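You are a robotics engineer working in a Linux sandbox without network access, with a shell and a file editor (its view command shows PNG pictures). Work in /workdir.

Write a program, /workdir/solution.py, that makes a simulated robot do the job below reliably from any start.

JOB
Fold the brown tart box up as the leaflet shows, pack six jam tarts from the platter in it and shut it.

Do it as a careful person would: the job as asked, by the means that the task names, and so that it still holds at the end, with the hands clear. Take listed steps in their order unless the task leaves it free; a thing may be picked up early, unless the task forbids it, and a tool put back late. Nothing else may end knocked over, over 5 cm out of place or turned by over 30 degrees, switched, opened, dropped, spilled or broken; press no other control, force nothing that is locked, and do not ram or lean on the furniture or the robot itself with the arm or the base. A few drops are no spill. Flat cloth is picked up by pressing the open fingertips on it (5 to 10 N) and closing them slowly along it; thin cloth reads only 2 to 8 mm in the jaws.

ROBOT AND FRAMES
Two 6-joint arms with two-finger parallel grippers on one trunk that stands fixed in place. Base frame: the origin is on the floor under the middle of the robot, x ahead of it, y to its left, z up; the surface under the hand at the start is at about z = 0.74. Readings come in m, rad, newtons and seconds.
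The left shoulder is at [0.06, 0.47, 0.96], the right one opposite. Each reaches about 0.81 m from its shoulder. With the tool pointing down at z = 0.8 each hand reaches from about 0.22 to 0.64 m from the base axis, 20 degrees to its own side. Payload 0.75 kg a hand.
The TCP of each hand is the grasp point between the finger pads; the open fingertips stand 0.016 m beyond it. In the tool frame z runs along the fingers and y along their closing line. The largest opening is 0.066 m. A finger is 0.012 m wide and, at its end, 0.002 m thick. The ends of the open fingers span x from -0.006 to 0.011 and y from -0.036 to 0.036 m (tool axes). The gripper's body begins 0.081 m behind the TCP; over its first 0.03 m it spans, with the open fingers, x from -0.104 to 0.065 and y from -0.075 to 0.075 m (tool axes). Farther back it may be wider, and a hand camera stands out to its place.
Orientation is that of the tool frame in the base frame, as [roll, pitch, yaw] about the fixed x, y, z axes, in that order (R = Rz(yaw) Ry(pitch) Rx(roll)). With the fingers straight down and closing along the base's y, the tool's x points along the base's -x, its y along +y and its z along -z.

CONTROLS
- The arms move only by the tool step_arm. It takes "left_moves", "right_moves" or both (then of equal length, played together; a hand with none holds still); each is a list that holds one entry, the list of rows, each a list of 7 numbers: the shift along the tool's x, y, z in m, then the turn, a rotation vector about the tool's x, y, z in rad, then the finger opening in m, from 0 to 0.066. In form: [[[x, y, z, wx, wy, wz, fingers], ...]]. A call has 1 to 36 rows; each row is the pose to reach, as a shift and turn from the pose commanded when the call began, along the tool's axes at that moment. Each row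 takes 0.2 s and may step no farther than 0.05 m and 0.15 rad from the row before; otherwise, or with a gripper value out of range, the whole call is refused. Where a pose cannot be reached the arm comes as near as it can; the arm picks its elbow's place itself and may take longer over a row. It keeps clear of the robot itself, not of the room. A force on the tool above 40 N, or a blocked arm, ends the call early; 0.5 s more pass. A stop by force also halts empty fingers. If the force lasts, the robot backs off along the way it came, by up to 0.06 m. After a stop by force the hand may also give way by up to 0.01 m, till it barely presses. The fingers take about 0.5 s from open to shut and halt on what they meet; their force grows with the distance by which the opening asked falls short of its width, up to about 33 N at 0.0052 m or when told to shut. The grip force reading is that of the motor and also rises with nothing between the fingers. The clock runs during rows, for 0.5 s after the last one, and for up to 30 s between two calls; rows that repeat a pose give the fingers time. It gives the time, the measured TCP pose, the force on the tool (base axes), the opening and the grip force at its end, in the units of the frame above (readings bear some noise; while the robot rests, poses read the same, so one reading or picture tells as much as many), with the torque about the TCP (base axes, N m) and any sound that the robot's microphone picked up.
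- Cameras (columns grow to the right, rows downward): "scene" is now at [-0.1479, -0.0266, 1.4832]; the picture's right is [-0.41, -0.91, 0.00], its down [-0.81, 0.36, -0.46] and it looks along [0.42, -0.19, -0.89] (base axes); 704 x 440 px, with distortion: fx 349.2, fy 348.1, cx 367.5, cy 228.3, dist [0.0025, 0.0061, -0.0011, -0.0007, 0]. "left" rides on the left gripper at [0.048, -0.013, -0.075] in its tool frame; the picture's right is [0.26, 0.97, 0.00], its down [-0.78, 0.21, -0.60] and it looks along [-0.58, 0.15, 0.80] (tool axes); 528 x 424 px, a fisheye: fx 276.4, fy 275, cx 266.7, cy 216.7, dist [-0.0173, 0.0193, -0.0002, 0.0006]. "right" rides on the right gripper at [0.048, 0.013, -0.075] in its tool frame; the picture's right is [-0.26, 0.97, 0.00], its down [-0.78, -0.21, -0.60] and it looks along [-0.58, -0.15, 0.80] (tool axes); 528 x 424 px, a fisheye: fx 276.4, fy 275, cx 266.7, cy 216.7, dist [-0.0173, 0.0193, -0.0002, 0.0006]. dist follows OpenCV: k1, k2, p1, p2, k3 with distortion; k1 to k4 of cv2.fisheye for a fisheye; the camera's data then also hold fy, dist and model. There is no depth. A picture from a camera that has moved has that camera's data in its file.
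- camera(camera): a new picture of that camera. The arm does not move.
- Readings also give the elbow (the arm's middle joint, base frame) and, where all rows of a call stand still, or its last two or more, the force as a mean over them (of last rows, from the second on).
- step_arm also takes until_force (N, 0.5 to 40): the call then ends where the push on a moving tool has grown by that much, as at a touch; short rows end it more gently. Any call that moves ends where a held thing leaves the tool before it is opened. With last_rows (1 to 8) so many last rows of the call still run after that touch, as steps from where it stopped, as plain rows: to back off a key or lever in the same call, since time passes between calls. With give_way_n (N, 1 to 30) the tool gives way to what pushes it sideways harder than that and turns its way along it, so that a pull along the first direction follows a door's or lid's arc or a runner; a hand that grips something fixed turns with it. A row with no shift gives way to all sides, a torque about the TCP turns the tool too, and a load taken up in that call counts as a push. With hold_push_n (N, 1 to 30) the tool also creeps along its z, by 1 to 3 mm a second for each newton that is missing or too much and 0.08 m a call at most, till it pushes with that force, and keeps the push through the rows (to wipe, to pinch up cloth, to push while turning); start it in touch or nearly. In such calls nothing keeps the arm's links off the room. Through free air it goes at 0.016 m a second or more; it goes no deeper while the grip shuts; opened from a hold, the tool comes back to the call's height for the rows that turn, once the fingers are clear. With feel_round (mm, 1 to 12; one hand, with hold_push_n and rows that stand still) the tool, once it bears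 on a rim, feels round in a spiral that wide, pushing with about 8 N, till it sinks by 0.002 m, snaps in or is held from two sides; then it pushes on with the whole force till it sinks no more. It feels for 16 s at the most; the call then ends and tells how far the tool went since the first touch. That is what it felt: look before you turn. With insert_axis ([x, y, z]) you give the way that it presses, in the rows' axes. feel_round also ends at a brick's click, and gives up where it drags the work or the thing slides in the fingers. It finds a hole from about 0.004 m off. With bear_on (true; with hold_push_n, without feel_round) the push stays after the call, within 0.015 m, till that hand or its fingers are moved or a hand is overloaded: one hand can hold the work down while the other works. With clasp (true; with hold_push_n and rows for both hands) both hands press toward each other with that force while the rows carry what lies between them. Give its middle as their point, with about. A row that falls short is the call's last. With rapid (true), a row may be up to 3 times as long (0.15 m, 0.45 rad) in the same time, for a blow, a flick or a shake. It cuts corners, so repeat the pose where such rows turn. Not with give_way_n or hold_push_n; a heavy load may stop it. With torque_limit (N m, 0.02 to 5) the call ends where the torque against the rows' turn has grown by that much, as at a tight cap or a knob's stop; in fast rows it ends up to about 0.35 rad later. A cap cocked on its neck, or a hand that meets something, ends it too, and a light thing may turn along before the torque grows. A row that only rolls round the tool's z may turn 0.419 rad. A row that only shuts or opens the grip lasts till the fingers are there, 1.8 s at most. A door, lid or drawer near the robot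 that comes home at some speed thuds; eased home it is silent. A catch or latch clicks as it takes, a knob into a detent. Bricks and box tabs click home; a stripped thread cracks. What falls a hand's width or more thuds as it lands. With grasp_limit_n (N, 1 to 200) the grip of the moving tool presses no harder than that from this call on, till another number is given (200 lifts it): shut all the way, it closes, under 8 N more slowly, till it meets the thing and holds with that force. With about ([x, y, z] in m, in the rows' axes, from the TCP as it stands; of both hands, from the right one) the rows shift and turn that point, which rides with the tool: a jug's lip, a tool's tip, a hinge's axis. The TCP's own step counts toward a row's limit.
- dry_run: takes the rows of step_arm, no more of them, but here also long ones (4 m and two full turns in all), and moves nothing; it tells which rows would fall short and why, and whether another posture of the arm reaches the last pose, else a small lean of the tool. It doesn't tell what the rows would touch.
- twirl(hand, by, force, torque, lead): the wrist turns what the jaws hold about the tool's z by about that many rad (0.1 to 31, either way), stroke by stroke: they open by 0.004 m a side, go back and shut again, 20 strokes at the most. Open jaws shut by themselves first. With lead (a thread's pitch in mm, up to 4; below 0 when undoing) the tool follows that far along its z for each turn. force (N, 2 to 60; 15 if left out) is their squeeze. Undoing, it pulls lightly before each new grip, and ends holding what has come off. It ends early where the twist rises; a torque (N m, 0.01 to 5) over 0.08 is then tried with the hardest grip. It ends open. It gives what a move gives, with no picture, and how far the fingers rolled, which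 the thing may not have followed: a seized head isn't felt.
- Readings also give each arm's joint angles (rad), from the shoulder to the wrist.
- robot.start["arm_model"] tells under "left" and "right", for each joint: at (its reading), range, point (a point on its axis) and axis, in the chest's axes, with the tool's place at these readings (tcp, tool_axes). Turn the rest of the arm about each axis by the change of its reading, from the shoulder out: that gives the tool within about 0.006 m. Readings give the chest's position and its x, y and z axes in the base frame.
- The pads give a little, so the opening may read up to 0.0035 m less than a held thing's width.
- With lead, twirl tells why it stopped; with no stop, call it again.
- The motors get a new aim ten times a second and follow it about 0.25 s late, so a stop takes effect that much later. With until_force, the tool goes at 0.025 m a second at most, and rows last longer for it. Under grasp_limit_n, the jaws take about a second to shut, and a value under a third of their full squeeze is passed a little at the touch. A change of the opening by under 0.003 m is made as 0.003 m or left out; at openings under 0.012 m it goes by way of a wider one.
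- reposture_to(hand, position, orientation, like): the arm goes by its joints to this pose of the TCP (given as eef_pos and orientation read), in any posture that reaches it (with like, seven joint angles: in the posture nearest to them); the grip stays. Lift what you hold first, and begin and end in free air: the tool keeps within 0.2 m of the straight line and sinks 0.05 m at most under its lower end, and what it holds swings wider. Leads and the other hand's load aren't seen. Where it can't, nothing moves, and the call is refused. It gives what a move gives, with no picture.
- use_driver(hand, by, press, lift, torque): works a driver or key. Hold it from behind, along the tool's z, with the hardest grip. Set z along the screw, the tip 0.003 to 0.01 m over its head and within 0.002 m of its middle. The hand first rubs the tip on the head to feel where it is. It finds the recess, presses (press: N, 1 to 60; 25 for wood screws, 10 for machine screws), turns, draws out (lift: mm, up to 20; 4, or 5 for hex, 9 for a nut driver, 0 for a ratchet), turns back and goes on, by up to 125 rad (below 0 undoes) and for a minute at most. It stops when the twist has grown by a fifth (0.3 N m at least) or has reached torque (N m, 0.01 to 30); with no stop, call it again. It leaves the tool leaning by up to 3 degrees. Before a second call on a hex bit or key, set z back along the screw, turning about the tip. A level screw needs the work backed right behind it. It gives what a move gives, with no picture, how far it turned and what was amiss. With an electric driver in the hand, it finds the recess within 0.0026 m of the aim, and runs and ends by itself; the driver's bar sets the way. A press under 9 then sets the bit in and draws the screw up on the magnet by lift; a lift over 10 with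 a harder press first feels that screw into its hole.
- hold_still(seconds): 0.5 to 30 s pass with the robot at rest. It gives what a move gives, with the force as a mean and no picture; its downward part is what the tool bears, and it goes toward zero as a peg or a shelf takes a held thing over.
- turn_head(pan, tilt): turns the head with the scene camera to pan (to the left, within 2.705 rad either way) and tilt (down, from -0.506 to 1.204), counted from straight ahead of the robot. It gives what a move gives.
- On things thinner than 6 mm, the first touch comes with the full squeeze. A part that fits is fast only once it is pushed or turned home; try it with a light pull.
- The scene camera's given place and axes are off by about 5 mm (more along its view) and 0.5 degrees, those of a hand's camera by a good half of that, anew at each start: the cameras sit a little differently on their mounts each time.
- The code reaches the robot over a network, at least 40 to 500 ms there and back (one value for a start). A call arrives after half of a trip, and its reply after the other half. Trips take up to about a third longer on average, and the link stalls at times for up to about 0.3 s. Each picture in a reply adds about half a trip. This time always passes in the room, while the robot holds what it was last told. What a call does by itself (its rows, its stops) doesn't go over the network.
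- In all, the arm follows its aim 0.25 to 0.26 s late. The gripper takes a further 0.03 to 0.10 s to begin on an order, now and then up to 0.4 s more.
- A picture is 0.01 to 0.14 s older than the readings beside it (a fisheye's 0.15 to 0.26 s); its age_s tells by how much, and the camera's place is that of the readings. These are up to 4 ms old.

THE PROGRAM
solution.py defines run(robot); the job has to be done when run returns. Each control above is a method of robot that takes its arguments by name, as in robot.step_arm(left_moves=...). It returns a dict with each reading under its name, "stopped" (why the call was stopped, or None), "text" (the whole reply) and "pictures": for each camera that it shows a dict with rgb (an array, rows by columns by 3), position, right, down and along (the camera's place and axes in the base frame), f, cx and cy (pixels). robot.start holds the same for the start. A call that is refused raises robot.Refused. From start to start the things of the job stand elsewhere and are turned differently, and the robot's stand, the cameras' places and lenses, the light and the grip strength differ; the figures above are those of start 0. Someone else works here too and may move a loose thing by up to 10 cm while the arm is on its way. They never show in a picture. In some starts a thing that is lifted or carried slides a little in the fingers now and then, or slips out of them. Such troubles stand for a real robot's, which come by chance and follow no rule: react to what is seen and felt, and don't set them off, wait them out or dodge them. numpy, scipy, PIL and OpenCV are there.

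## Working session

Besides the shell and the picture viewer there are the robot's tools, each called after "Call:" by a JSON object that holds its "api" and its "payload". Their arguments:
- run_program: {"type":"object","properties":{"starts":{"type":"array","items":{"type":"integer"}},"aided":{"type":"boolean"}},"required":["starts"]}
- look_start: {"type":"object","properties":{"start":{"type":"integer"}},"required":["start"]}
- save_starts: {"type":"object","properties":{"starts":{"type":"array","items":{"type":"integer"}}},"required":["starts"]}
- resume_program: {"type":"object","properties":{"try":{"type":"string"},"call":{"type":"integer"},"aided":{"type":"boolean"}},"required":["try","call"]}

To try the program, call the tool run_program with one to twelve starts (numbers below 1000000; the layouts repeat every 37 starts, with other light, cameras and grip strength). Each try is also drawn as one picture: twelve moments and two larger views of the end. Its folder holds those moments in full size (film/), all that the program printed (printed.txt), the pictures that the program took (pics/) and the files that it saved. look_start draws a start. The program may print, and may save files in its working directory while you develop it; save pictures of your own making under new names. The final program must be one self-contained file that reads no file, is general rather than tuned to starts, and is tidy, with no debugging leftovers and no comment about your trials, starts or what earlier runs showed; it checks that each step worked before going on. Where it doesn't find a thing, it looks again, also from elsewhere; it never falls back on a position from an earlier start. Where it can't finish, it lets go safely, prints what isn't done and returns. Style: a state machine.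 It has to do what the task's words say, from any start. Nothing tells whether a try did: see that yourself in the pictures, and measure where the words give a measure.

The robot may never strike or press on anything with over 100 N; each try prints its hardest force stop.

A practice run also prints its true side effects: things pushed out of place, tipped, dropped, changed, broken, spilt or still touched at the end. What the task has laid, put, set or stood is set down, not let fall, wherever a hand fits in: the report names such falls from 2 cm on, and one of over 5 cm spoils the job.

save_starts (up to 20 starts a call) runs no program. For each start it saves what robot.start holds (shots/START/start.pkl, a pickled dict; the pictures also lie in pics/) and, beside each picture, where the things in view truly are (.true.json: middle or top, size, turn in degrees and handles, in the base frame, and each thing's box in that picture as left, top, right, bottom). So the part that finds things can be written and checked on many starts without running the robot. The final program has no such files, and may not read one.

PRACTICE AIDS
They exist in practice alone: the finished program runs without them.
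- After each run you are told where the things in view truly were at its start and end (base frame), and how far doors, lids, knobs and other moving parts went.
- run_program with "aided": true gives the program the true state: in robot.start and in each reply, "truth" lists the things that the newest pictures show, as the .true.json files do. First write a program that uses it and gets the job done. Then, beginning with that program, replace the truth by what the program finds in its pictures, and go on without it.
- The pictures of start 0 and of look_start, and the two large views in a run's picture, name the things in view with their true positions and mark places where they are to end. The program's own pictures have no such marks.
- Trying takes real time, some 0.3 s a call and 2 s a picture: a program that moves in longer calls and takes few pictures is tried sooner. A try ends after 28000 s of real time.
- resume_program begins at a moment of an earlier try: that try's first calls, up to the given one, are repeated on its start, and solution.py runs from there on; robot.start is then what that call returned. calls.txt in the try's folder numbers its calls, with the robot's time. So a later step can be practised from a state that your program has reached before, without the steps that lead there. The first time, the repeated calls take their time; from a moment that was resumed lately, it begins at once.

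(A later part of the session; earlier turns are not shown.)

```bash
cd /workdir/dev && cat p1_geometry.py p2_box.py
```

```text
import copy
import itertools

import cv2
import numpy as np
from scipy.ndimage import map_coordinates
from scipy.spatial import cKDTree
from scipy.spatial.transform import Rotation

# ---------------------------------------------------------------- geometry

MM = 0.001
DEG = np.pi / 180
EX, EY, EZ = np.eye(3)
TABLE_Z = 0.74


def unit(v):
    v = np.asarray(v, float)
    return v / (np.linalg.norm(v, axis=-1, keepdims=True) + 1e-12)


def cross(a, b):
    a, b = np.asarray(a), np.asarray(b)
    return a[..., [1, 2, 0]] * b[..., [2, 0, 1]] - a[..., [2, 0, 1]] * b[..., [1, 2, 0]]


def rot(vector):
    return cv2.Rodrigues(np.asarray(vector, float))[0]


def rotvec(matrix):
    return Rotation.from_matrix(matrix).as_rotvec()


def rot_y(a):
    c, s = np.cos(a), np.sin(a)
    return np.array([[c, 0, s], [0, 1.0, 0], [-s, 0, c]])


def rot_z(a):
    c, s = np.cos(a), np.sin(a)
    return np.array([[c, -s, 0], [s, c, 0], [0, 0, 1.0]])


def wrap(angle, period=2 * np.pi):
    return (angle + period / 2) % period - period / 2


def tool_axes(along, closing):
    """Tool orientation with the fingers along one vector, closing along another."""
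    z = unit(along)
    y = unit(closing - z * (z @ closing))
    return np.column_stack([cross(y, z), y, z])


DOWN = tool_axes(-EZ, EY)

# ---------------------------------------------------------------- arm kinematics

HANDS = ("left", "right")
SIDE = {"left": 1.0, "right": -1.0}
OTHER = {"left": "right", "right": "left"}
JOINT_MIN = np.array([-3.05, -1.81, 0.30, -3.05, -1.83, -3.05])
JOINT_MAX = np.array([3.05, 1.22, 3.10, 3.05, 2.19, 3.05])
UPPER_ARM = np.array([0.0595, 0.0, 0.3])
FOREARM = 0.3
WRIST_TO_TCP = 0.1998


def shoulder(hand):
    return np.array([0.06, 0.47 * SIDE[hand], 0.96])


def chain(hand, q):
    """TCP position and axes, then a point on each joint's axis and that axis."""
    k, top = -SIDE[hand], shoulder(hand)
    r0 = rot_z(k * q[0])
    r2 = r0 @ rot_y(q[1] + q[2])
    elbow = top + r0 @ rot_y(q[1]) @ UPPER_ARM
    wrist = elbow + r2[:, 2] * FOREARM
    r3 = r2 @ rot_z(k * q[3])
    r5 = r3 @ rot_y(q[4]) @ rot_z(k * q[5])
    points = np.array([top, top, elbow, wrist, wrist, wrist])
    axes = np.array([k * EZ, r0[:, 1], r0[:, 1], k * r2[:, 2], r3[:, 1], k * r5[:, 2]])
    return wrist + r5[:, 2] * WRIST_TO_TCP, r5, points, axes


def forward(hand, q):
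    return chain(hand, q)[:2]


def inverse(hand, position, axes, like=None):
    """Joint angles for a pose, with the wrist posture nearest to `like`."""
    k = -SIDE[hand]
    w = position - axes[:, 2] * WRIST_TO_TCP - shoulder(hand)
    a, crank = np.linalg.norm(UPPER_ARM), np.arctan2(UPPER_ARM[0], UPPER_ARM[2])
    bend = np.arccos(np.clip((w @ w - a * a - FOREARM ** 2) / (2 * a * FOREARM), -1, 1))
    yaw = np.arctan2(w[1], w[0])
    q1 = (np.arctan2(np.hypot(w[0], w[1]), w[2]) - crank
          - np.arctan2(FOREARM * np.sin(bend), a + FOREARM * np.cos(bend)))
    q2 = bend + crank
    m = (rot_z(yaw) @ rot_y(q1 + q2)).T @ axes
    options = [np.array([k * yaw, q1, q2, k * np.arctan2(s * m[1, 2], s * m[0, 2]),
                         s * np.arccos(np.clip(m[2, 2], -1, 1)),
                         k * np.arctan2(s * m[2, 1], -s * m[2, 0])]) for s in (1, -1)]
    if like is None:
        return min(options, key=lambda q: abs(q[3]))
    return min((like + wrap(q - like) for q in options), key=lambda q: abs(q - like).sum())


def joint_margin(q):
    return min((q - JOINT_MIN).min(), (JOINT_MAX - q).min())


def gravity_torque(hand, q):
    """Rough torque of the links' weight about each joint."""
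    _, axes, points, joint_axes = chain(hand, q)
    masses = ((0.8, (points[1] + points[2]) / 2, 2), (0.9, 0.4 * points[2] + 0.6 * points[3], 3),
              (0.9, points[3] + 0.09 * axes[:, 2], 6))
    torque = np.zeros(6)
    for mass, centre, joints in masses:
        torque[:joints] += (cross(centre - points, -9.8 * mass * EZ) * joint_axes).sum(1)[:joints]
    return torque

# ---------------------------------------------------------------- the box
# Box frame: origin in the middle of the floor panel, halfway through the card;
# y points to the front wall, z up.  "Far" is the +x side, "near" the -x side.

HALF_CARD = 1.5 * MM
SIDE_X, EAR_Y, FRONT_Y, TOP_Y, INNER_Y = 96.5, 98.2, 101.7, 144.7, 151.5
BACK_Y, LID_Y, FLAP_Y, WING_X = -101.6, -145.0, -338.5, 91.8


class Panel:
    """A stiff piece of the blank.  The outline is in mm, as it lies flat."""

    def __init__(self, parent, pivot, axis, outline, creases):
        self.parent = parent
        self.pivot = np.array([*pivot, 0.0]) * MM
        self.axis = np.array([*axis, 0.0])
        self.outline = np.array(outline, float) * MM
        self.creases = creases          # sides of the outline that are not cut edges


def make_panels():
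    def both(half):
        return half + [(-x, y) for x, y in reversed(half)]

    panels = {
        "floor": Panel(None, (0, 0), (1, 0), both([(SIDE_X, FRONT_Y), (SIDE_X, BACK_Y)]), (0, 1, 2, 3)),
        "front": Panel("floor", (0, FRONT_Y), (1, 0), both([(98.5, TOP_Y), (98.5, FRONT_Y)]), (1, 3)),
        "top": Panel("front", (0, TOP_Y), (1, 0), both([(94, INNER_Y), (94, TOP_Y)]), (1, 3)),
        "inner": Panel("top", (0, INNER_Y), (1, 0), both(
            [(37, 192.8), (39, 195.8), (67, 195.8), (69, 192.8), (91.3, 192.8), (94, INNER_Y)]), (5,)),
        "back": Panel("floor", (0, BACK_Y), (-1, 0), both([(SIDE_X, BACK_Y), (SIDE_X, LID_Y)]), (1, 3)),
        "lid": Panel("back", (0, LID_Y), (-1, 0), both([(WING_X, LID_Y), (WING_X, FLAP_Y)]), (0, 1, 2, 3)),
        "flap": Panel("lid", (0, FLAP_Y), (-1, 0), both([(87.6, FLAP_Y), (75.6, -373.8)]), (3,)),
    }
    for name, s in (("far", 1), ("near", -1)):
        def half(parent, pivot, axis, outline, creases):
            return Panel(parent, (s * pivot[0], pivot[1]), axis, [(s * x, y) for x, y in outline], creases)

        side = name + " side"
        panels[side] = half("floor", (SIDE_X, 0), (0, -s), [
            (SIDE_X, EAR_Y), (140, EAR_Y), (140, -EAR_Y), (SIDE_X, -EAR_Y)], (0, 2, 3))
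        panels[name + " front ear"] = half(side, (119, EAR_Y), (1, 0), [
            (100, EAR_Y), (100, 154.3), (128, 154.3), (138.1, 134.3), (138.1, EAR_Y)], (4,))
        panels[name + " back ear"] = half(side, (119, -EAR_Y), (-1, 0), [
            (100, -EAR_Y), (100, -149.6), (128, -149.6), (138.1, -129.4), (138.1, -EAR_Y)], (4,))
        panels[name + " wing"] = half("lid", (WING_X, -240), (0, -s), [
            (WING_X, -151), (102.4, -154.5), (111.9, -162.9), (127.3, -189), (127.3, -318.7),
            (WING_X, -333)], (5,))
    return panels


PANELS = make_panels()
NAMES = list(PANELS)
FOLDS = NAMES[1:]
SLOTS = [np.array([(s * 35, 92.8), (s * 71.5, 92.8), (s * 71.5, 97.2), (s * 35, 97.2)]) * MM for s in (1, -1)]


def panel_poses(origin, axes, angles):
    """For each panel the (R, t) that takes its flat coordinates to the base frame."""
    poses = {"floor": (axes, origin)}
    for name in FOLDS:
        panel = PANELS[name]
        r, t = poses[panel.parent]
        turn = rot(panel.axis * angles.get(name, 0.0))
        poses[name] = (r @ turn, t + r @ (panel.pivot - turn @ panel.pivot))
    return poses


def inside(outline, points, margin=0.0):
    """Which 2-D points lie within the convex hull of an outline, by at least a margin."""
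    hull = cv2.convexHull(outline.astype(np.float32))[:, 0].astype(float)
    along = unit(np.roll(hull, -1, 0) - hull)
    inward = along[:, ::-1] * [-1, 1]
    return (points @ inward.T - (hull * inward).sum(1) > margin).all(1)


def sample_cut_edges():
    """Points along all cut edges: panel, edge number, flat position and outward normal."""
    rings = [(name, p.outline, p.creases, 1) for name, p in PANELS.items()]
    rings += [("floor", slot, (), -1) for slot in SLOTS]
    rows, edge = [], 0
    for name, outline, creases, sense in rings:
        following = np.roll(outline, -1, 0)
        sense *= np.sign((outline[:, 0] * following[:, 1] - outline[:, 1] * following[:, 0]).sum())
        for i, (a, b) in enumerate(zip(outline, following)):
            length = np.linalg.norm(b - a)
            if i in creases or length < 4.2 * MM:
                continue
            normal = sense * unit(b - a)[::-1] * [1, -1]
            count = max(1, int(length / (4 * MM)))
            rows += [(NAMES.index(name), edge, *(a + (b - a) * (k + 0.5) / count), 0, *normal, 0)
                     for k in range(count)]
            edge += 1
    rows = np.array(rows)
    return rows[:, 0].astype(int), rows[:, 1].astype(int), rows[:, 2:5], rows[:, 5:8]


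EDGE_PANEL, EDGE_NUMBER, EDGE_POINT, EDGE_NORMAL = sample_cut_edges()


def first_hit(poses, eye, directions):
    """For rays from the eye: the distance to the nearest panel's face, and that panel."""
    best, which = np.full(len(directions), np.inf), np.full(len(directions), -1)
    for i, name in enumerate(NAMES):
        r, t = poses[name]
        start, d = (eye - t) @ r, directions @ r
        with np.errstate(divide="ignore", invalid="ignore"):
            reach = (np.sign(start[2]) * HALF_CARD - start[2]) / d[:, 2]
            spot = start[:2] + d[:, :2] * reach[:, None]
            hit = (reach > 0) & (reach < best) & inside(PANELS[name].outline, spot)
            if name == "floor":
                hit &= ~inside(SLOTS[0], spot) & ~inside(SLOTS[1], spot)
        best[hit], which[hit] = reach[hit], i
    return best, which
```

```bash
cd /workdir/dev && cat p4_motion.py p5_room.py
```

```text
# ---------------------------------------------------------------- moving the arms

OPEN = 0.066
TIP = 0.016                                 # the fingertips beyond the TCP
SAG = np.array([0, 0.145, 0.13, 0.65, 0.5, 0]) * DEG            # per N m of weight
GIVE = np.array([0.6, 0.145, 0.13, 0.65, 0.5, 2.5]) * DEG       # per N m of load
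PLAY = np.array([0.3, 0.22, 0.28, 0.13, 0.12, 0.28]) * DEG      # half the dead band of friction
PLAY_BY_LOAD = np.array([0, 0.065, 0.05, 0, 0, 0]) * DEG
MOST_ROWS = 36


class Trouble(Exception):
    """A step didn't work."""


def follow(hand, q, poses):
    """The joints for poses in a row, from a posture on; None where one is out of reach."""
    result = []
    for position, axes in poses:
        q = inverse(hand, position, axes, q)
        if joint_margin(q) < 0:
            return None
        result.append(q)
    return result


def line(start, end, step=0.03, turn=0.1):
    """Poses along a straight line between two poses, without the first."""
    (p0, r0), (p1, r1) = start, end
    spin = rotvec(r0.T @ r1)
    count = max(1, int(np.ceil(max(np.linalg.norm(p1 - p0) / step, np.linalg.norm(spin) / turn) - 1e-6)))
    return [(p0 + (p1 - p0) * k / count, r0 @ rot(spin * k / count)) for k in range(1, count + 1)]


def swing(hand, start, end):
    """Joints along a straight line between two postures, without the first."""
    poses = [forward(hand, start + (end - start) * t) for t in np.linspace(0, 1, 13)]
    pace = max(max(np.linalg.norm(b[0] - a[0]) / 0.042, np.linalg.norm(rotvec(a[1].T @ b[1])) / 0.13)
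               for a, b in zip(poses, poses[1:]))
    count = max(1, int(np.ceil(max(12 * pace, abs(end - start).max() / 0.2))))
    return [start + (end - start) * k / count for k in range(1, count + 1)]


class Arm:
    """What is known of one arm: readings, the pose it aims at, and the command that gets it there."""

    def __init__(self, hand, estimate, reply):
        self.hand, self.estimate = hand, estimate
        self.read(reply)
        self.grip = OPEN
        self.slack = np.zeros(6)        # where the joints stand in their dead bands
        self.bias = np.zeros(6)         # what the model of sag and friction misses here
        self.aim = self.joints.copy()
        self.command = self.joints - SAG * gravity_torque(hand, self.joints)

    def read(self, reply):
        hand = self.hand
        self.tool_reading = (np.array(reply[hand + "_eef_pos"]),
                             Rotation.from_euler("xyz", reply[hand + "_orientation"]).as_matrix())
        rough = np.delete(reply[hand + "_joint angles"], 2)
        fine = inverse(hand, *self.tool_reading, rough)
        self.joints = fine if abs(fine - rough).max() < 0.005 else rough
        self.force = np.array(reply.get(hand + "_mean force", reply[hand + "_ft_force"]))
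        self.torque = np.array(reply[hand + "_torque"])
        self.width = reply[hand + "_grip_width"]
        self.squeeze = reply[hand + "_gripper_force"]

    @property
    def true_joints(self):
        return self.estimate.true_joints(self.hand, self.joints)

    @property
    def pose(self):
        """Where the TCP truly is."""
        return forward(self.hand, self.true_joints)

    @property
    def aimed_joints(self):
        return self.estimate.true_joints(self.hand, self.aim)

    @property
    def aimed_pose(self):
        return forward(self.hand, self.aimed_joints)

    def restart(self):
        """After a stop the robot takes the place it has got to as its command."""
        self.aim, self.slack = self.joints.copy(), np.zeros(6)
        self.command = self.joints - SAG * gravity_torque(self.hand, self.joints) + self.bias

    def commands(self, path):
        """Commands, with sag and friction made up for, for a list of (true joints, opening, push)."""
        result, last = [], self.command
        for q, grip, push in path:
            aim = self.estimate.reading_for(self.hand, q)
            load = gravity_torque(self.hand, aim)
            band = PLAY + PLAY_BY_LOAD * abs(load)
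            if np.isscalar(push) and push:
                self.slack *= 0.7
            else:
                self.slack = np.clip(self.slack + 8 * (aim - self.aim), -band, band)
            self.bias *= np.exp(-abs(aim - self.aim).max() / 0.8)
            self.aim, self.grip = aim, self.grip if grip is None else float(np.clip(grip, 0, OPEN))
            tcp, tool, points, joint_axes = chain(self.hand, q)
            effort = cross(joint_axes, tcp + TIP * tool[:, 2] - points) @ (-push * EZ if np.isscalar(push) else push)
            command = aim - SAG * load + GIVE * effort + self.slack + self.bias
            (p0, r0), (p1, r1) = forward(self.hand, last), forward(self.hand, command)
            count = int(max(np.linalg.norm(p1 - p0) / 0.046, np.linalg.norm(rotvec(r0.T @ r1)) / 0.14)) + 1
            result += [(last + (command - last) * k / count, self.grip) for k in range(1, count + 1)]
            last = command
        return result

    def correct(self):
        """Learns from how far the joints are off their aims; only for an arm that touches nothing."""
        error = self.aim - self.joints
        band = PLAY + PLAY_BY_LOAD * abs(gravity_torque(self.hand, self.aim))
        off = abs(error) > np.array([0.05, 0.05, 0.07, 0.15, 0.12, 0.25]) * DEG
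        onward = self.slack * np.sign(error) > 0.8 * band
        self.bias = np.clip(self.bias + off * error * np.where(onward, 1.0, 0.5), -1.5 * DEG, 1.5 * DEG)
        self.slack = np.where(off, np.sign(error) * band, self.slack)

    def rows(self, commands):
        position, axes = forward(self.hand, self.command)
        result = []
        for q, grip in commands:
            p, r = forward(self.hand, q)
            result.append([*map(float, axes.T @ (p - position)), *map(float, rotvec(axes.T @ r)), grip])
        self.command = commands[-1][0]
        return [result]


class Rig:
    """The robot: both arms, the cameras and the estimate that they feed."""

    def __init__(self, robot):
        self.robot = robot
        self.estimate = Estimate()
        self.arms = {hand: Arm(hand, self.estimate, robot.start) for hand in HANDS}
        self.heard = ""

    def take(self, reply):
        for arm in self.arms.values():
            arm.read(reply)
        self.reply = reply
        self.heard += reply["text"]
        return reply

    def play(self, paths, rest=0, **options):
        """Plays paths of one or both hands together.  Returns why the robot stopped, if it did."""
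        paths = {hand: self.arms[hand].commands(path + path[-1:] * rest) for hand, path in paths.items()}
        length = max(len(path) for path in paths.values())
        paths = {hand: path + path[-1:] * (length - len(path)) for hand, path in paths.items()}
        first = 0
        while first < length:
            count = self.rows_that_fit(paths, first, length)
            moves = {hand + "_moves": self.arms[hand].rows(path[first:first + count])
                     for hand, path in paths.items()}
            reply = self.take(self.robot.step_arm(**moves, **options))
            if reply["stopped"] or "out of reach" in reply["text"]:
                for hand in HANDS if reply["stopped"] else paths:
                    self.arms[hand].restart()
                return reply["stopped"] or "out of reach"
            first += count
        return None

    @staticmethod
    def rows_that_fit(paths, first, length):
        count = min(MOST_ROWS, length - first)
        for hand, path in paths.items():
            start = forward(hand, path[first][0])[1]
            for k in range(count):
                if np.linalg.norm(rotvec(start.T @ forward(hand, path[first + k][0])[1])) > 2.5:
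                    count = k
                    break
        return count

    def settle(self, hand, within=0.8 * MM, tries=4):
        """Brings a free hand to its aim."""
        arm = self.arms[hand]
        for _ in range(tries):
            if np.linalg.norm(arm.pose[0] - arm.aimed_pose[0]) < within:
                return
            arm.correct()
            if self.play({hand: [(arm.aimed_joints, None, 0)]}, rest=1):
                return

    def reposture(self, hand, q):
        """Goes to a posture by the joints, which also makes the command known exactly."""
        arm = self.arms[hand]
        arm.bias[:] = 0
        command = arm.commands([(q, None, 0)])[-1][0]
        position, axes = forward(hand, command)
        self.take(self.robot.reposture_to(
            hand=hand, position=position.tolist(), like=np.insert(command, 2, 0).tolist(),
            orientation=Rotation.from_matrix(axes).as_euler("xyz").tolist()))
        arm.command = command

    def picture(self, camera):
        data = self.robot.camera(camera=camera)["pictures"][camera]
        if camera == "scene":
            picture = Picture(camera, data)
        else:
            arm = self.arms[camera]
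            picture = Picture(camera, data, arm.joints, arm.tool_reading)
        self.estimate.place_camera(picture)
        return picture

# ---------------------------------------------------------------- keeping clear

def lattice(low, high, spacing=25):
    """Points (m) over the faces of a block that is given in mm."""
    ticks = [np.linspace(a, b, int(abs(b - a) / spacing) + 2) for a, b in zip(low, high)]
    points = np.array(list(itertools.product(*ticks)))
    return points[((points == low) | (points == high)).any(1)] * MM


HAND_BODY = np.vstack([lattice((-21, -76, -99), (28, 76, -76)), lattice((-40, -28, -135), (10, 28, -99), 40),
                       lattice((-115, -22, -135), (-62, 22, -95)), lattice((42, -23, -92), (63, 23, -71), 50),
                       lattice((-25, -30, -215), (25, 30, -160), 60)])
FINGER = np.array([(x0 + (x1 - x0) * t, y0 + (y1 - y0) * t, 16.2 - 68.2 * t) for t in np.linspace(0, 1, 5)
                   for x0, x1 in ((-1, -29), (9.3, 26)) for y0, y1 in ((0, 4), (3, 26))]) * MM
TIP_CENTRE = np.array([4.15, 0, 16.2]) * MM
LINK_RADIUS = 0.035


def hand_points(position, axes, width):
    finger = FINGER + [0, width / 2, 0]
    return position + np.vstack([finger, finger * [1, -1, 1], HAND_BODY]) @ axes.T


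def arm_points(hand, q, width):
    """Points over the hand and along the links, and how thick the arm is at each."""
    position, axes, joints, _ = chain(hand, q)
    links = np.vstack([np.linspace(joints[1], joints[2], 5)[2:], np.linspace(joints[2], joints[3], 8)])
    points = np.vstack([hand_points(position, axes, width), links])
    return points, LINK_RADIUS * (np.arange(len(points)) >= len(points) - len(links))


class Block:
    """An obstacle."""

    def __init__(self, centre, axes, half):
        self.centre, self.axes, self.half = np.asarray(centre, float), axes, np.asarray(half, float)

    def distance(self, points):
        beyond = abs((points - self.centre) @ self.axes) - self.half
        return np.linalg.norm(np.maximum(beyond, 0), axis=-1) + np.minimum(beyond.max(-1), 0)


TABLE = Block((0, 0, TABLE_Z - 0.5), np.eye(3), (2, 2, 0.5))
SHOULDER_PLATE = Block((-0.115, 0, 0.832), np.eye(3), (0.3, 0.65, 0.013))


def box_blocks(poses):
    blocks = []
    for name, (r, t) in poses.items():
        low, high = PANELS[name].outline.min(0), PANELS[name].outline.max(0)
        blocks.append(Block(t + r @ [*(low + high) / 2, 0], r, [*(high - low) / 2, HALF_CARD]))
    return blocks


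def clearance(hand, postures, width, blocks, other=None):
    """For each posture, how near the arm comes to the blocks and to the points of the other arm."""
    arms = [arm_points(hand, q, width) for q in postures]
    points, thick = np.array([a[0] for a in arms]), arms[0][1]
    gaps = np.min([block.distance(points) for block in blocks], axis=0)
    if other is not None:
        apart, nearest = cKDTree(other[0]).query(points)
        gaps = np.minimum(gaps, apart - other[1][nearest] - 0.012)
    return (gaps - thick).min(1)


def wrist_postures(q):
    """A posture and the one with the wrist flipped that has the same pose."""
    return [q, np.r_[q[:3], wrap(q[3] + np.pi), -q[4], wrap(q[5] + np.pi)]]


def find_route(hand, start, goal, width, blocks, other):
    """A free way between two postures: direct, or drawn back or raised at the ends, or by way of a rest pose."""
    def lead_outs(q):
        position, axes = forward(hand, q)
        ways = [[]]
        for shift in (-0.05 * axes[:, 2], 0.07 * EZ, 0.07 * EZ - 0.05 * axes[:, 2], 0.16 * EZ,
                      0.14 * EZ - 0.08 * unit((position - shoulder(hand)) * [1, 1, 0])):
            way = follow(hand, q, line((position, axes), (position + shift, axes), 0.04))
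            if way is not None and abs(np.diff([q] + way, axis=0)).max() < 0.5:
                ways.append(way)
        return ways

    ends = clearance(hand, [start, goal], width, blocks, other)
    high = [inverse(hand, np.array([x, SIDE[hand] * y, 1.06]), DOWN) for x, y in ((0.33, 0.4), (0.3, 0.2))]
    routes = []
    for out, back, via in itertools.product(lead_outs(start), lead_outs(goal), [None] + high):
        a, b = ([start] + out)[-1], ([goal] + back)[-1]
        stops = [a, b] if via is None else [a, np.r_[via[:3], (a[3] + b[3]) / 2, via[4], (a[5] + b[5]) / 2], b]
        length = len(out) + len(back) + 9 * abs(np.diff(stops, axis=0)).max(1).sum()
        routes.append((length, out, stops, ([goal] + back)[-2::-1] if back else []))
    for _, out, stops, back in sorted(routes, key=lambda route: route[0]):
        route = out + [q for a, b in zip(stops, stops[1:]) for q in swing(hand, a, b)] + back
        steps = np.arange(len(route))
        needed = np.minimum(0.03, np.minimum(ends[0] + 0.004 * steps, ends[1] + 0.004 * steps[::-1]) - 0.002)
        if (clearance(hand, route, width, blocks, other) > needed).all():
            return route
    raise Trouble(f"the {hand} hand finds no free way")
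```

Call:
{"api": "resume_program", "payload": {"try": "085_start3", "call": 242, "aided": true}}

```text
start 3: the program crashed; ended at 479 s after 61 calls; force stops 0; side effects: tart box is still touched; tart box lid is still touched; tart box flap is still touched; tart box right front ear is still touched; picture: runs/086_start3/film.png
truly, at the start (base frame, m): brown tart box middle [0.439, -0.214, 0.742], turned 173.0 degrees; jam tart middle [0.573, 0.11, 0.761], turned 18.0 degrees; brown tart box inside top [0.438, -0.215, 0.743], turned 173.0 degrees; jam tart middle [0.577, 0.196, 0.761], turned 42.0 degrees; jam tart middle [0.566, 0.018, 0.761], turned 32.0 degrees; jam tart middle [0.491, 0.204, 0.761], turned 78.0 degrees; jam tart middle [0.486, 0.11, 0.761], turned 1.0 degrees; jam tart middle [0.483, 0.027, 0.761], turned 43.0 degrees; brown tart box front wall middle [0.454, -0.091, 0.742], turned to -0.1 degrees (shut 90.0, open 0.0); brown tart box right front ear middle [0.338, -0.074, 0.742], turned to 0.0 degrees (shut 90.0, open 0.0); brown tart box wall top middle [0.458, -0.067, 0.742], turned to -0.0 degrees (shut 90.0, open 0.0); brown tart box right side middle [0.321, -0.198, 0.742], turned to 0.0 degrees (shut 90.0, open 0.0); brown tart box inner wall middle [0.461, -0.042, 0.742], turned to -0.0 degrees (shut 90.0, open 0.0); brown tart box left front ear middle [0.572, -0.104, 0.742], turned to 0.0 degrees (shut 90.0, open 0.0); brown tart box left side middle [0.556, -0.229, 0.742], turned to 0.0 degrees (shut 90.0, open 0.0); platter middle [0.529, 0.111, 0.745], turned -3.0 degrees
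truly, at the end (base frame, m): brown tart box middle [0.416, -0.153, 0.742], turned 175.0 degrees; jam tart middle [0.574, 0.112, 0.761], turned 18.0 degrees; brown tart box inside top [0.416, -0.155, 0.743], turned 175.0 degrees; jam tart middle [0.579, 0.198, 0.761], turned 41.0 degrees; jam tart middle [0.566, 0.021, 0.761], turned 31.0 degrees; jam tart middle [0.492, 0.207, 0.761], turned 77.0 degrees; jam tart middle [0.487, 0.114, 0.761], turned 1.0 degrees; jam tart middle [0.483, 0.03, 0.761], turned 43.0 degrees; brown tart box right front ear middle [0.323, -0.021, 0.764], turned to 25.0 degrees (shut 90.0, open 0.0); brown tart box lid flap middle [0.39, -0.431, 0.922], turned to -5.7 degrees (shut 90.0, open 0.0); brown tart box front wall middle [0.427, -0.031, 0.747], turned to 14.6 degrees (shut 90.0, open 0.0); brown tart box right side middle [0.304, -0.143, 0.756], turned to 41.9 degrees (shut 90.0, open 0.0); brown tart box wall top middle [0.43, -0.007, 0.753], turned to 0.5 degrees (shut 90.0, open 0.0); brown tart box inner wall middle [0.43, 0.0, 0.775], turned to 64.0 degrees (shut 90.0, open 0.0); brown tart box right lid wing middle [0.289, -0.344, 0.843], turned to 0.6 degrees (shut 90.0, open 0.0); brown tart box lid middle [0.398, -0.352, 0.841], turned to 4.1 degrees (shut 90.0, open 0.0)
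truly, parts that move: brown tart box front wall turns from 90 (shut) to 0 (open) degrees: -0.1 at the start, -0.1 to 14.6 on the way, 14.6 at the end; brown tart box right front ear turns from 90 (shut) to 0 (open) degrees: 0 at the start, 0 to 69.2 on the way, 25 at the end; brown tart box wall top turns from 90 (shut) to 0 (open) degrees: -0 at the start, -0 to 1 on the way, 0.5 at the end; brown tart box right side turns from 90 (shut) to 0 (open) degrees: 0 at the start, 0 to 79.9 on the way, 41.9 at the end; brown tart box inner wall turns from 90 (shut) to 0 (open) degrees: -0 at the start, -0 to 68.3 on the way, 64 at the end; brown tart box left front ear turns from 90 (shut) to 0 (open) degrees: 0 at the start, 0 to 67.2 on the way, 66.9 at the end; brown tart box left side turns from 90 (shut) to 0 (open) degrees: 0 at the start, 0 to 71.3 on the way, 67 at the end; brown tart box lid turns from 90 (shut) to 0 (open) degrees: -0 at the start, -2.1 to 4.1 on the way, 4.1 at the end
6.62] 3.9 {'top': 2.8, 'inner': 64.2, 'back': 26.5, 'far side': 68.3, 'far front ear': 66.9, 'far back ear': 75.9, 'far wing': 70.0, 'near side': 70.1, 'near front ear': 65.5, 'near back ear': 88.0} | near front ear=24.9 front=14.3 top=0.6 near side=41.6 inner=64.6 far front ear=66.9 box=[0.411, -0.156] -6.0 tilt 0
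== saved  at call 293
   look 295 0.26 [ 401.47 -166.62] 3.9 {'top': 2.8, 'inner': 64.2, 'back': 26.5, 'far side': 68.3, 'far front ear': 66.9, 'far back ear': 75.9, 'far wing': 70.0, 'near side': 70.1, 'near front ear': 65.5, 'near back ear': 88.0} | near front ear=24.9 front=14.3 top=0.6 near side=41.5 inner=64.6 far front ear=66.9 near wing=0.6 box=[0.411, -0.156] -6.0 tilt 0
298 472s open in [-117.6 -294.2   81.2] w 28.0 sq 0.2 F [ 1. -0.  1.] near front ear=24.9 front=14.3 top=0.6 near side=41.5 inner=64.6 near wing=0.6 lid=-2.1 far front ear=66.9 box=[0.411, -0.156] -6.0 tilt 0
300 474s grip in [-117.5 -288.4   92.6] w 2.5 sq 32.7 F [-0. -3.  1.] near front ear=24.8 flap=1.8 front=14.2 top=0.6 near side=42.3 inner=64.6 near wing=0.6 lid=-2.1 far front ear=66.9 box=[0.411, -0.156] -5.0 tilt 1
302 476s {'back': 45} in [-116.9 -254.1  149.1] w 2.5 sq 33.0 F [-0. -6.  4.] near front ear=24.9 flap=4.0 front=14.1 top=0.6 near side=45.1 inner=64.6 near wing=0.6 lid=2.2 box=[0.411, -0.156] -5.0 tilt 3
   ! 303 step_arm ['stopped in row 13 (right hand): the arm was blocked; the commanded pose is now the measured one']
Traceback (most recent call last):
  File "solution.py", line 12, in run
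    twist(sc,-1);save(sc)
    ~~~~~^^^^^^^
  File "/workdir/dev/ops2.py", line 141, in twist
    fold_held(sc,n,(s*(WING_X+26),-310,0),(-s*np.sin(lean*DEG),np.cos(lean*DEG),0),[{'back':up},{n:70},{n:most},{n:70},{'back':b}])
    ~~~~~~~~~^^^^^^^^^^^^^^^^^^^^^^^^^^^^^^^^^^^^^^^^^^^^^^^^^^^^^^^^^^^^^^^^^^^^^^^^^^^^^^^^^^^^^^^^^^^^^^^^^^^^^^^^^^^^^^^^^^^^^^
  File "/workdir/dev/ops2.py", line 134, in fold_held
    w.do([G(B) for B in leg],rest=1);note(w,str(k),True)
    ~~~~^^^^^^^^^^^^^^^^^^^^^^^^^^^^
  File "/workdir/dev/p6_work.py", line 140, in do
    raise Trouble(f"the {self.hand} hand was stopped ({stopped})")
lib.Trouble: the right hand was stopped (stopped in row 13 (right hand): the arm was blocked; the commanded pose is now the measured one)
```

```bash
cd /workdir/dev && cat p6_work.py p7_scene.py lib.py dbg.py ex.py
```

```text
# ---------------------------------------------------------------- working on the box
# A hold is a place of the hand in the box's frame: in mm, with z counted from the table.

PIN = 32            # the push that pins the card to the table; friction in the joints takes about 12 N of it
FIRM = 200          # the hardest grip


class Hold:
    def __init__(self, point, along, closing, width, finger=0, grip=None, push=0):
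        """`point` is the end of the pad ahead (1) or behind (-1) along `closing`, or the middle (0)."""
        self.axes = tool_axes(along, closing)
        self.middle = (np.asarray(point, float) - finger * width / 2 * self.axes[:, 1]) * MM
        self.width = width * MM
        self.grip = self.width if grip is None else grip * MM
        self.push = push

    def pose(self, frame, turned):
        axes = frame[1] @ self.axes * [turned, turned, 1]
        return frame[0] + frame[1] @ self.middle - axes @ TIP_CENTRE, axes

    def moved(self, shift):
        hold = copy.copy(self)
        hold.middle = self.middle + np.asarray(shift) * MM
        return hold

    def swung(self, pivot, turn):
        """The hold turned by a rotation vector about a point."""
        hold, pivot = copy.copy(self), np.asarray(pivot) * MM
        hold.axes, hold.middle = rot(turn) @ self.axes, pivot + rot(turn) @ (self.middle - pivot)
        return hold

    def pushing(self, push):
        hold = copy.copy(self)
        hold.push = push
        return hold

    def drawn_back(self, distance):
        return self.moved(-distance * self.axes[:, 2])


class Seam:
    """The upright plane across a crease that lies on the table: u runs outward from the crease."""

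    def __init__(self, x, y, out):
        self.origin, self.out = np.array([x, y, 0.0]), np.asarray(out, float)

    def point(self, u, z):
        return self.origin + u * self.out + z * EZ

    def toward(self, angle):
        return np.cos(angle * DEG) * self.out + np.sin(angle * DEG) * EZ

    def hold(self, u, z, lean, width, finger=-1, **options):
        """The inner fingertip at (u, z), with the hand leaning inward."""
        return Hold(self.point(u, z), self.toward(lean - 90), self.toward(lean), width, finger, **options)

    def on_flap(self, angle, radius, width, **options):
        """The fingers along the faces of the flap, with their ends at a radius from the crease."""
        return Hold(self.point(0, 1.5) + radius * self.toward(angle), -self.toward(angle),
                    self.toward(angle - 90), width, **options)


def steps(start, end, size):
    """Even steps from one value to another, without the first."""
    return np.linspace(start, end, int(np.ceil(abs(end - start) / size - 1e-9)) + 1)[1:] if end != start else [end]


def table_frame(xy, yaw):
    return np.array([*xy[:2], TABLE_Z]), rot_z(yaw)


def best_posture(hand, holds, frame, blocks, other=None, near=None):
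    """The way round and posture in which a hand gets through the holds best: (score, turned, joints)."""
    best = None
    for turned in (1, -1):
        poses = [hold.pose(frame, turned) for hold in holds]
        if max(np.linalg.norm(p - WRIST_TO_TCP * r[:, 2] - shoulder(hand)) for p, r in poses) > 0.59:
            continue
        poses = poses[:1] + [pose for a, b in zip(poses, poses[1:]) for pose in line(a, b, 0.06, 0.18)]
        for q in wrist_postures(inverse(hand, *poses[0])):
            path = follow(hand, q, poses)
            if path is None or (np.array(path)[:, 4] * np.sign(q[4])).min() < 0.22:
                continue
            slack = min(map(joint_margin, path))
            gap = clearance(hand, path, max(hold.width for hold in holds), blocks, other).min()
            if slack > 0.09 and gap > 0.012:
                score = min(slack, 0.3) + 10 * min(gap, 0.035) - 0.1 * abs(np.array(path)[:, 3]).max()
                score -= 0 if near is None else 0.04 * abs(q - near).max()
                if best is None or score > best[0]:
                    best = (score, turned, q)
    return best


class Work:
    """One hand at one job on the box."""

    def __init__(self, scene, hand, holds):
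        self.scene, self.rig, self.hand = scene, scene.rig, hand
        self.arm = self.rig.arms[hand]
        self.frame = scene.frame
        best = best_posture(hand, holds, self.frame, scene.obstacles, scene.other_arm(hand), self.arm.aimed_joints)
        if best is None:
            raise Trouble(f"the {hand} hand can't work where the box stands")
        _, self.turned, self.posture = best

    @property
    def width(self):
        return self.arm.width / MM

    def fingertip(self, finger=0):
        """Where the end of a pad truly is, in the box's frame."""
        position, axes = self.arm.pose
        tip = position + axes @ (TIP_CENTRE + finger * self.turned * self.arm.width / 2 * EY)
        return (tip - self.frame[0]) @ self.frame[1] / MM

    def approach(self, hold, look=True):
        """Travels to a hold in free air, and looks at the box from there."""
        goal = inverse(self.hand, *hold.pose(self.frame, self.turned), self.posture)
        self.scene.travel(self.hand, goal, hold.grip)
        if look:
            self.scene.check_box(self.hand)
            self.frame = self.scene.frame

    def path(self, holds, step=0.025):
        poses, extras, last = [], [], self.arm.aimed_pose
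        for hold in holds:
            poses += line(last, hold.pose(self.frame, self.turned), step, 0.12)
            push = hold.push if np.isscalar(hold.push) else self.frame[1] @ hold.push
            extras += [(hold.grip, push)] * (len(poses) - len(extras))
            last = poses[-1]
        joints = follow(self.hand, self.arm.aimed_joints, poses)
        if joints is None:
            raise Trouble(f"the {self.hand} hand can't reach its work")
        return [(q, *extra) for q, extra in zip(joints, extras)]

    def do(self, holds, squeeze=FIRM, rest=0, step=0.025):
        """Goes through the holds.  Returns False if it stopped because a held thing left the fingers."""
        stopped = self.rig.play({self.hand: self.path(holds, step)}, rest, grasp_limit_n=squeeze)
        if stopped and "left the tool" not in stopped:
            raise Trouble(f"the {self.hand} hand was stopped ({stopped})")
        return not stopped

    def arrive(self, hold):
        """Goes to a hold that touches nothing, exactly."""
        self.do([hold], rest=1)
        self.rig.settle(self.hand)
# ---------------------------------------------------------------- what stands on the table

class Scene:
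    """The box, the things around it, and the ways between them."""

    def __init__(self, rig):
        self.rig, self.estimate = rig, rig.estimate
        self.things = {}

    @property
    def frame(self):
        return table_frame(self.estimate.origin, self.estimate.yaw)

    @property
    def obstacles(self):
        return [SHOULDER_PLATE, *self.things.values()]

    def other_arm(self, hand):
        arm = self.rig.arms[OTHER[hand]]
        return arm_points(arm.hand, arm.true_joints, arm.width)

    def travel(self, hand, goal, grip=None):
        arm = self.rig.arms[hand]
        blocks = self.obstacles + [TABLE] + box_blocks(self.estimate.poses())
        route = find_route(hand, arm.aimed_joints, goal, max(arm.width, grip or 0), blocks, self.other_arm(hand))
        stopped = self.rig.play({hand: [(q, grip, 0) for q in route]}, rest=2, grasp_limit_n=FIRM)
        if stopped:
            raise Trouble(f"the {hand} hand was stopped on its way ({stopped})")

    def check_box(self, hand):
        self.estimate.loosen_box(0.004, 0.012)
        picture = self.rig.picture(hand)
        self.estimate.fit(picture)
        return picture
import glob,pickle,json,sys,os
for _f in sorted(glob.glob('/workdir/dev/p[0-9]*_*.py')): exec(compile(open(_f).read(),_f,'exec'))
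np.set_printoptions(precision=2,suppress=True,linewidth=200)
def rpy(o): return Rotation.from_euler('xyz',o).as_matrix()
def overlay(pic,s=2):
    im=cv2.resize(pic.rgb,None,fx=s,fy=s,interpolation=cv2.INTER_CUBIC)
    if hasattr(pic,'edges'):
        for u,m in zip(pic.edges['pixels'],pic.matched): cv2.circle(im,tuple(int(round(a)) for a in (u+.5)*s-.5),1,(0,0,255) if m else (255,0,0),-1)
    return im
def grid(ims,cols,out='/tmp/m.png'):
    h=max(i.shape[0] for i in ims);w=max(i.shape[1] for i in ims);W=np.zeros((h*((len(ims)+cols-1)//cols),w*cols,3),np.uint8)
    for k,i in enumerate(ims): W[h*(k//cols):h*(k//cols)+i.shape[0],w*(k%cols):w*(k%cols)+i.shape[1]]=i
    cv2.imwrite(out,W[...,::-1])
from lib import *
import time
class Spy:
    """Wraps the robot: counts calls, keeps truth."""
    def __init__(s,robot,n=0): s._r=robot;s.n=n;s.start=robot.start;s.Refused=robot.Refused;s.truth={};s.note(robot.start)
    def note(s,r):
        for t in r.get('truth') or []: s.truth[t['name'].replace('brown tart box ','')]=t
        s.fresh=[t['name'].replace('brown tart box ','') for t in r.get('truth') or []]
    def __getattr__(s,k):
        f=getattr(s._r,k)
        def g(**a):
            r=f(**a);s.n+=1;s.note(r)
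            ex=[l for l in r['text'].split('\n') if any(w in l for w in('sound','click','thud','stopped','reach','heard'))]
            if ex: print('   !',s.n,k,ex)
            return r
        return g
TN={'left side':'far side','right side':'near side','left front ear':'far front ear','right front ear':'near front ear','left back ear':'far back ear','right back ear':'near back ear','front wall':'front','wall top':'top','inner wall':'inner','back wall':'back','lid':'lid','lid flap':'flap','left lid wing':'far wing','right lid wing':'near wing'}
def truth(spy):
    s=' '.join(f"{TN[k]}={spy.truth[k]['now']:.1f}" for k in spy.fresh if k in TN and abs(spy.truth[k]['now'])>.25)
    if 'brown tart box' in spy.fresh: b=spy.truth['brown tart box'];s+=f" box={b['centre'][:2]} {wrap(b['yaw']-180,360)} tilt {b['tilt']}"
    return s
def save(sc,tag=''):
    rig=sc.rig;spy=rig.robot;rig.robot=None
    pickle.dump(sc,open(f'state_{spy.n}.pkl','wb'));rig.robot=spy
    print(f'== saved {tag} at call {spy.n}')
def restore(robot,run,n):
    sc=pickle.load(open(f'/workdir/runs/{run}/state_{n}.pkl','rb'));sc.rig.robot=Spy(robot,n);return sc
def keep(rig,pic,tag):
    cv2.imwrite(f'o{rig.robot.n:03d}_{tag}.png',overlay(pic)[...,::-1])
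def why(hand,holds,frame,blocks,other=None):
    for turned in (1,-1):
        poses=[h.pose(frame,turned) for h in holds]
        reach=max(np.linalg.norm(p-WRIST_TO_TCP*r[:,2]-shoulder(hand)) for p,r in poses)
        poses=poses[:1]+[pose for a,b in zip(poses,poses[1:]) for pose in line(a,b,.06,.18)]
        for q in wrist_postures(inverse(hand,*poses[0])):
            P=[];qq=q
            for p in poses: qq=inverse(hand,*p,qq);P.append(qq)
            P=np.array(P);m=np.minimum(P-JOINT_MIN,JOINT_MAX-P).min(0)
            print(hand,turned,'reach %.3f'%reach,'q4 %.2f..%.2f'%(P[:,4].min(),P[:,4].max()),'margin',m,'gaps',np.array([clearance(hand,P,max(h.width for h in holds),[b]).min() for b in blocks])/MM,'' if other is None else 'other %.0f'%(clearance(hand,P,.06,[Block((0,0,-9),np.eye(3),(1,1,1))],other).min()/MM))
def load(run,n): return pickle.load(open(f'/workdir/runs/{run}/state_{n}.pkl','rb'))
from dbg import *
def cam_pose(hand,eye,target,up):
    s=-SIDE[hand];v=unit([-0.2,-0.15*s,0.9]);d=unit(target-eye)
    A=tool_axes(v,EY);B=tool_axes(d,up);R=B@A.T
    return eye-R@np.array([.048,.013*s,-.075]),R
HOME={h:inverse(h,np.array([.33,.45*SIDE[h],1.05]),DOWN) for h in HANDS}
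def calibrate(sc,h,views):
    rig=sc.rig;e=rig.estimate;a=rig.arms[h]
    for eye,tg,tw in views:
        P,R=cam_pose(h,e.origin+e.axes@eye,e.origin+e.axes@tg,rot_z(tw)@EY)
        sc.travel(h,inverse(h,P,R));p=rig.picture(h);nf=e.fit_fingers(p,a.width);sh=e.fit(p)
        print(nf,round(sh,2),len(p.matched),e.x[OFFSETS[h]]/DEG,e.x[MOUNT[h]][:3]/MM,e.origin/MM,round(e.yaw/DEG,2))
RV=(((0,-.1,.3),(0,-.08,0),0),((-.1,.08,.2),(0,.06,0),.6),((.08,-.0,.17),(0,.04,0),-.6),((-.05,-.25,.2),(0,-.2,0),1.3))
LV=(((0,.28,.24),(0,.08,0),0),((-.06,.22,.2),(0,.1,0),.7),((-.07,.27,.17),(0,.1,0),-.5))
def begin(robot):
    rig=Rig(Spy(robot));sc=Scene(rig);e=rig.estimate
    for h in HANDS: rig.reposture(h,HOME[h])
    p=rig.picture('scene');s,xy,yaw=find_flat_blank(p);e.put_box(xy,yaw,.012,.04);print(s,e.fit(p))
    t=rig.robot.truth['platter'];sc.things['platter']=Block([*t['centre'][:2],.755],rot_z(t['yaw']*DEG),(.085,.135,.02))
    return sc
def guess(sc,fold,deg,sp=10): sc.estimate.forget(ANGLE[fold],deg*DEG,sp*DEG)
def angles(sc): return {k:round(float(sc.estimate.angle(k)/DEG),1) for k in FOLDS if abs(sc.estimate.angle(k))>.005}
def note(w,tag,pic=False):
    a=w.arm;r=w.rig.robot
    if pic: r.camera(camera=w.hand if pic is True else pic)
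    print(r.n,'%.0fs'%w.rig.reply['clock'],tag,'in',w.fingertip(-1).round(1),'w %.1f'%w.width,'sq',a.squeeze,'F',(w.frame[1].T@a.force).round(0),truth(r) if pic else '')
_cb=Scene.check_box
def _check(self,hand):
    p=_cb(self,hand);keep(self.rig,p,'loc');self.last=None
    print('   look',self.rig.robot.n,'%.2f'%(p.matched.mean() if hasattr(p,'matched') else -1),self.estimate.origin[:2]/MM,round(self.estimate.yaw/DEG,1),angles(self),'|',truth(self.rig.robot));return p
Scene.check_box=_check
def attach(sc,hand,hold):
    R=Work.__new__(Work);R.scene,R.rig,R.hand,R.arm,R.frame=sc,sc.rig,hand,sc.rig.arms[hand],sc.frame
    R.turned=1 if (R.arm.pose[1][:,1]@R.frame[1]@hold.axes[:,1])>0 else -1
    R.posture=R.arm.aimed_joints
    return R
```

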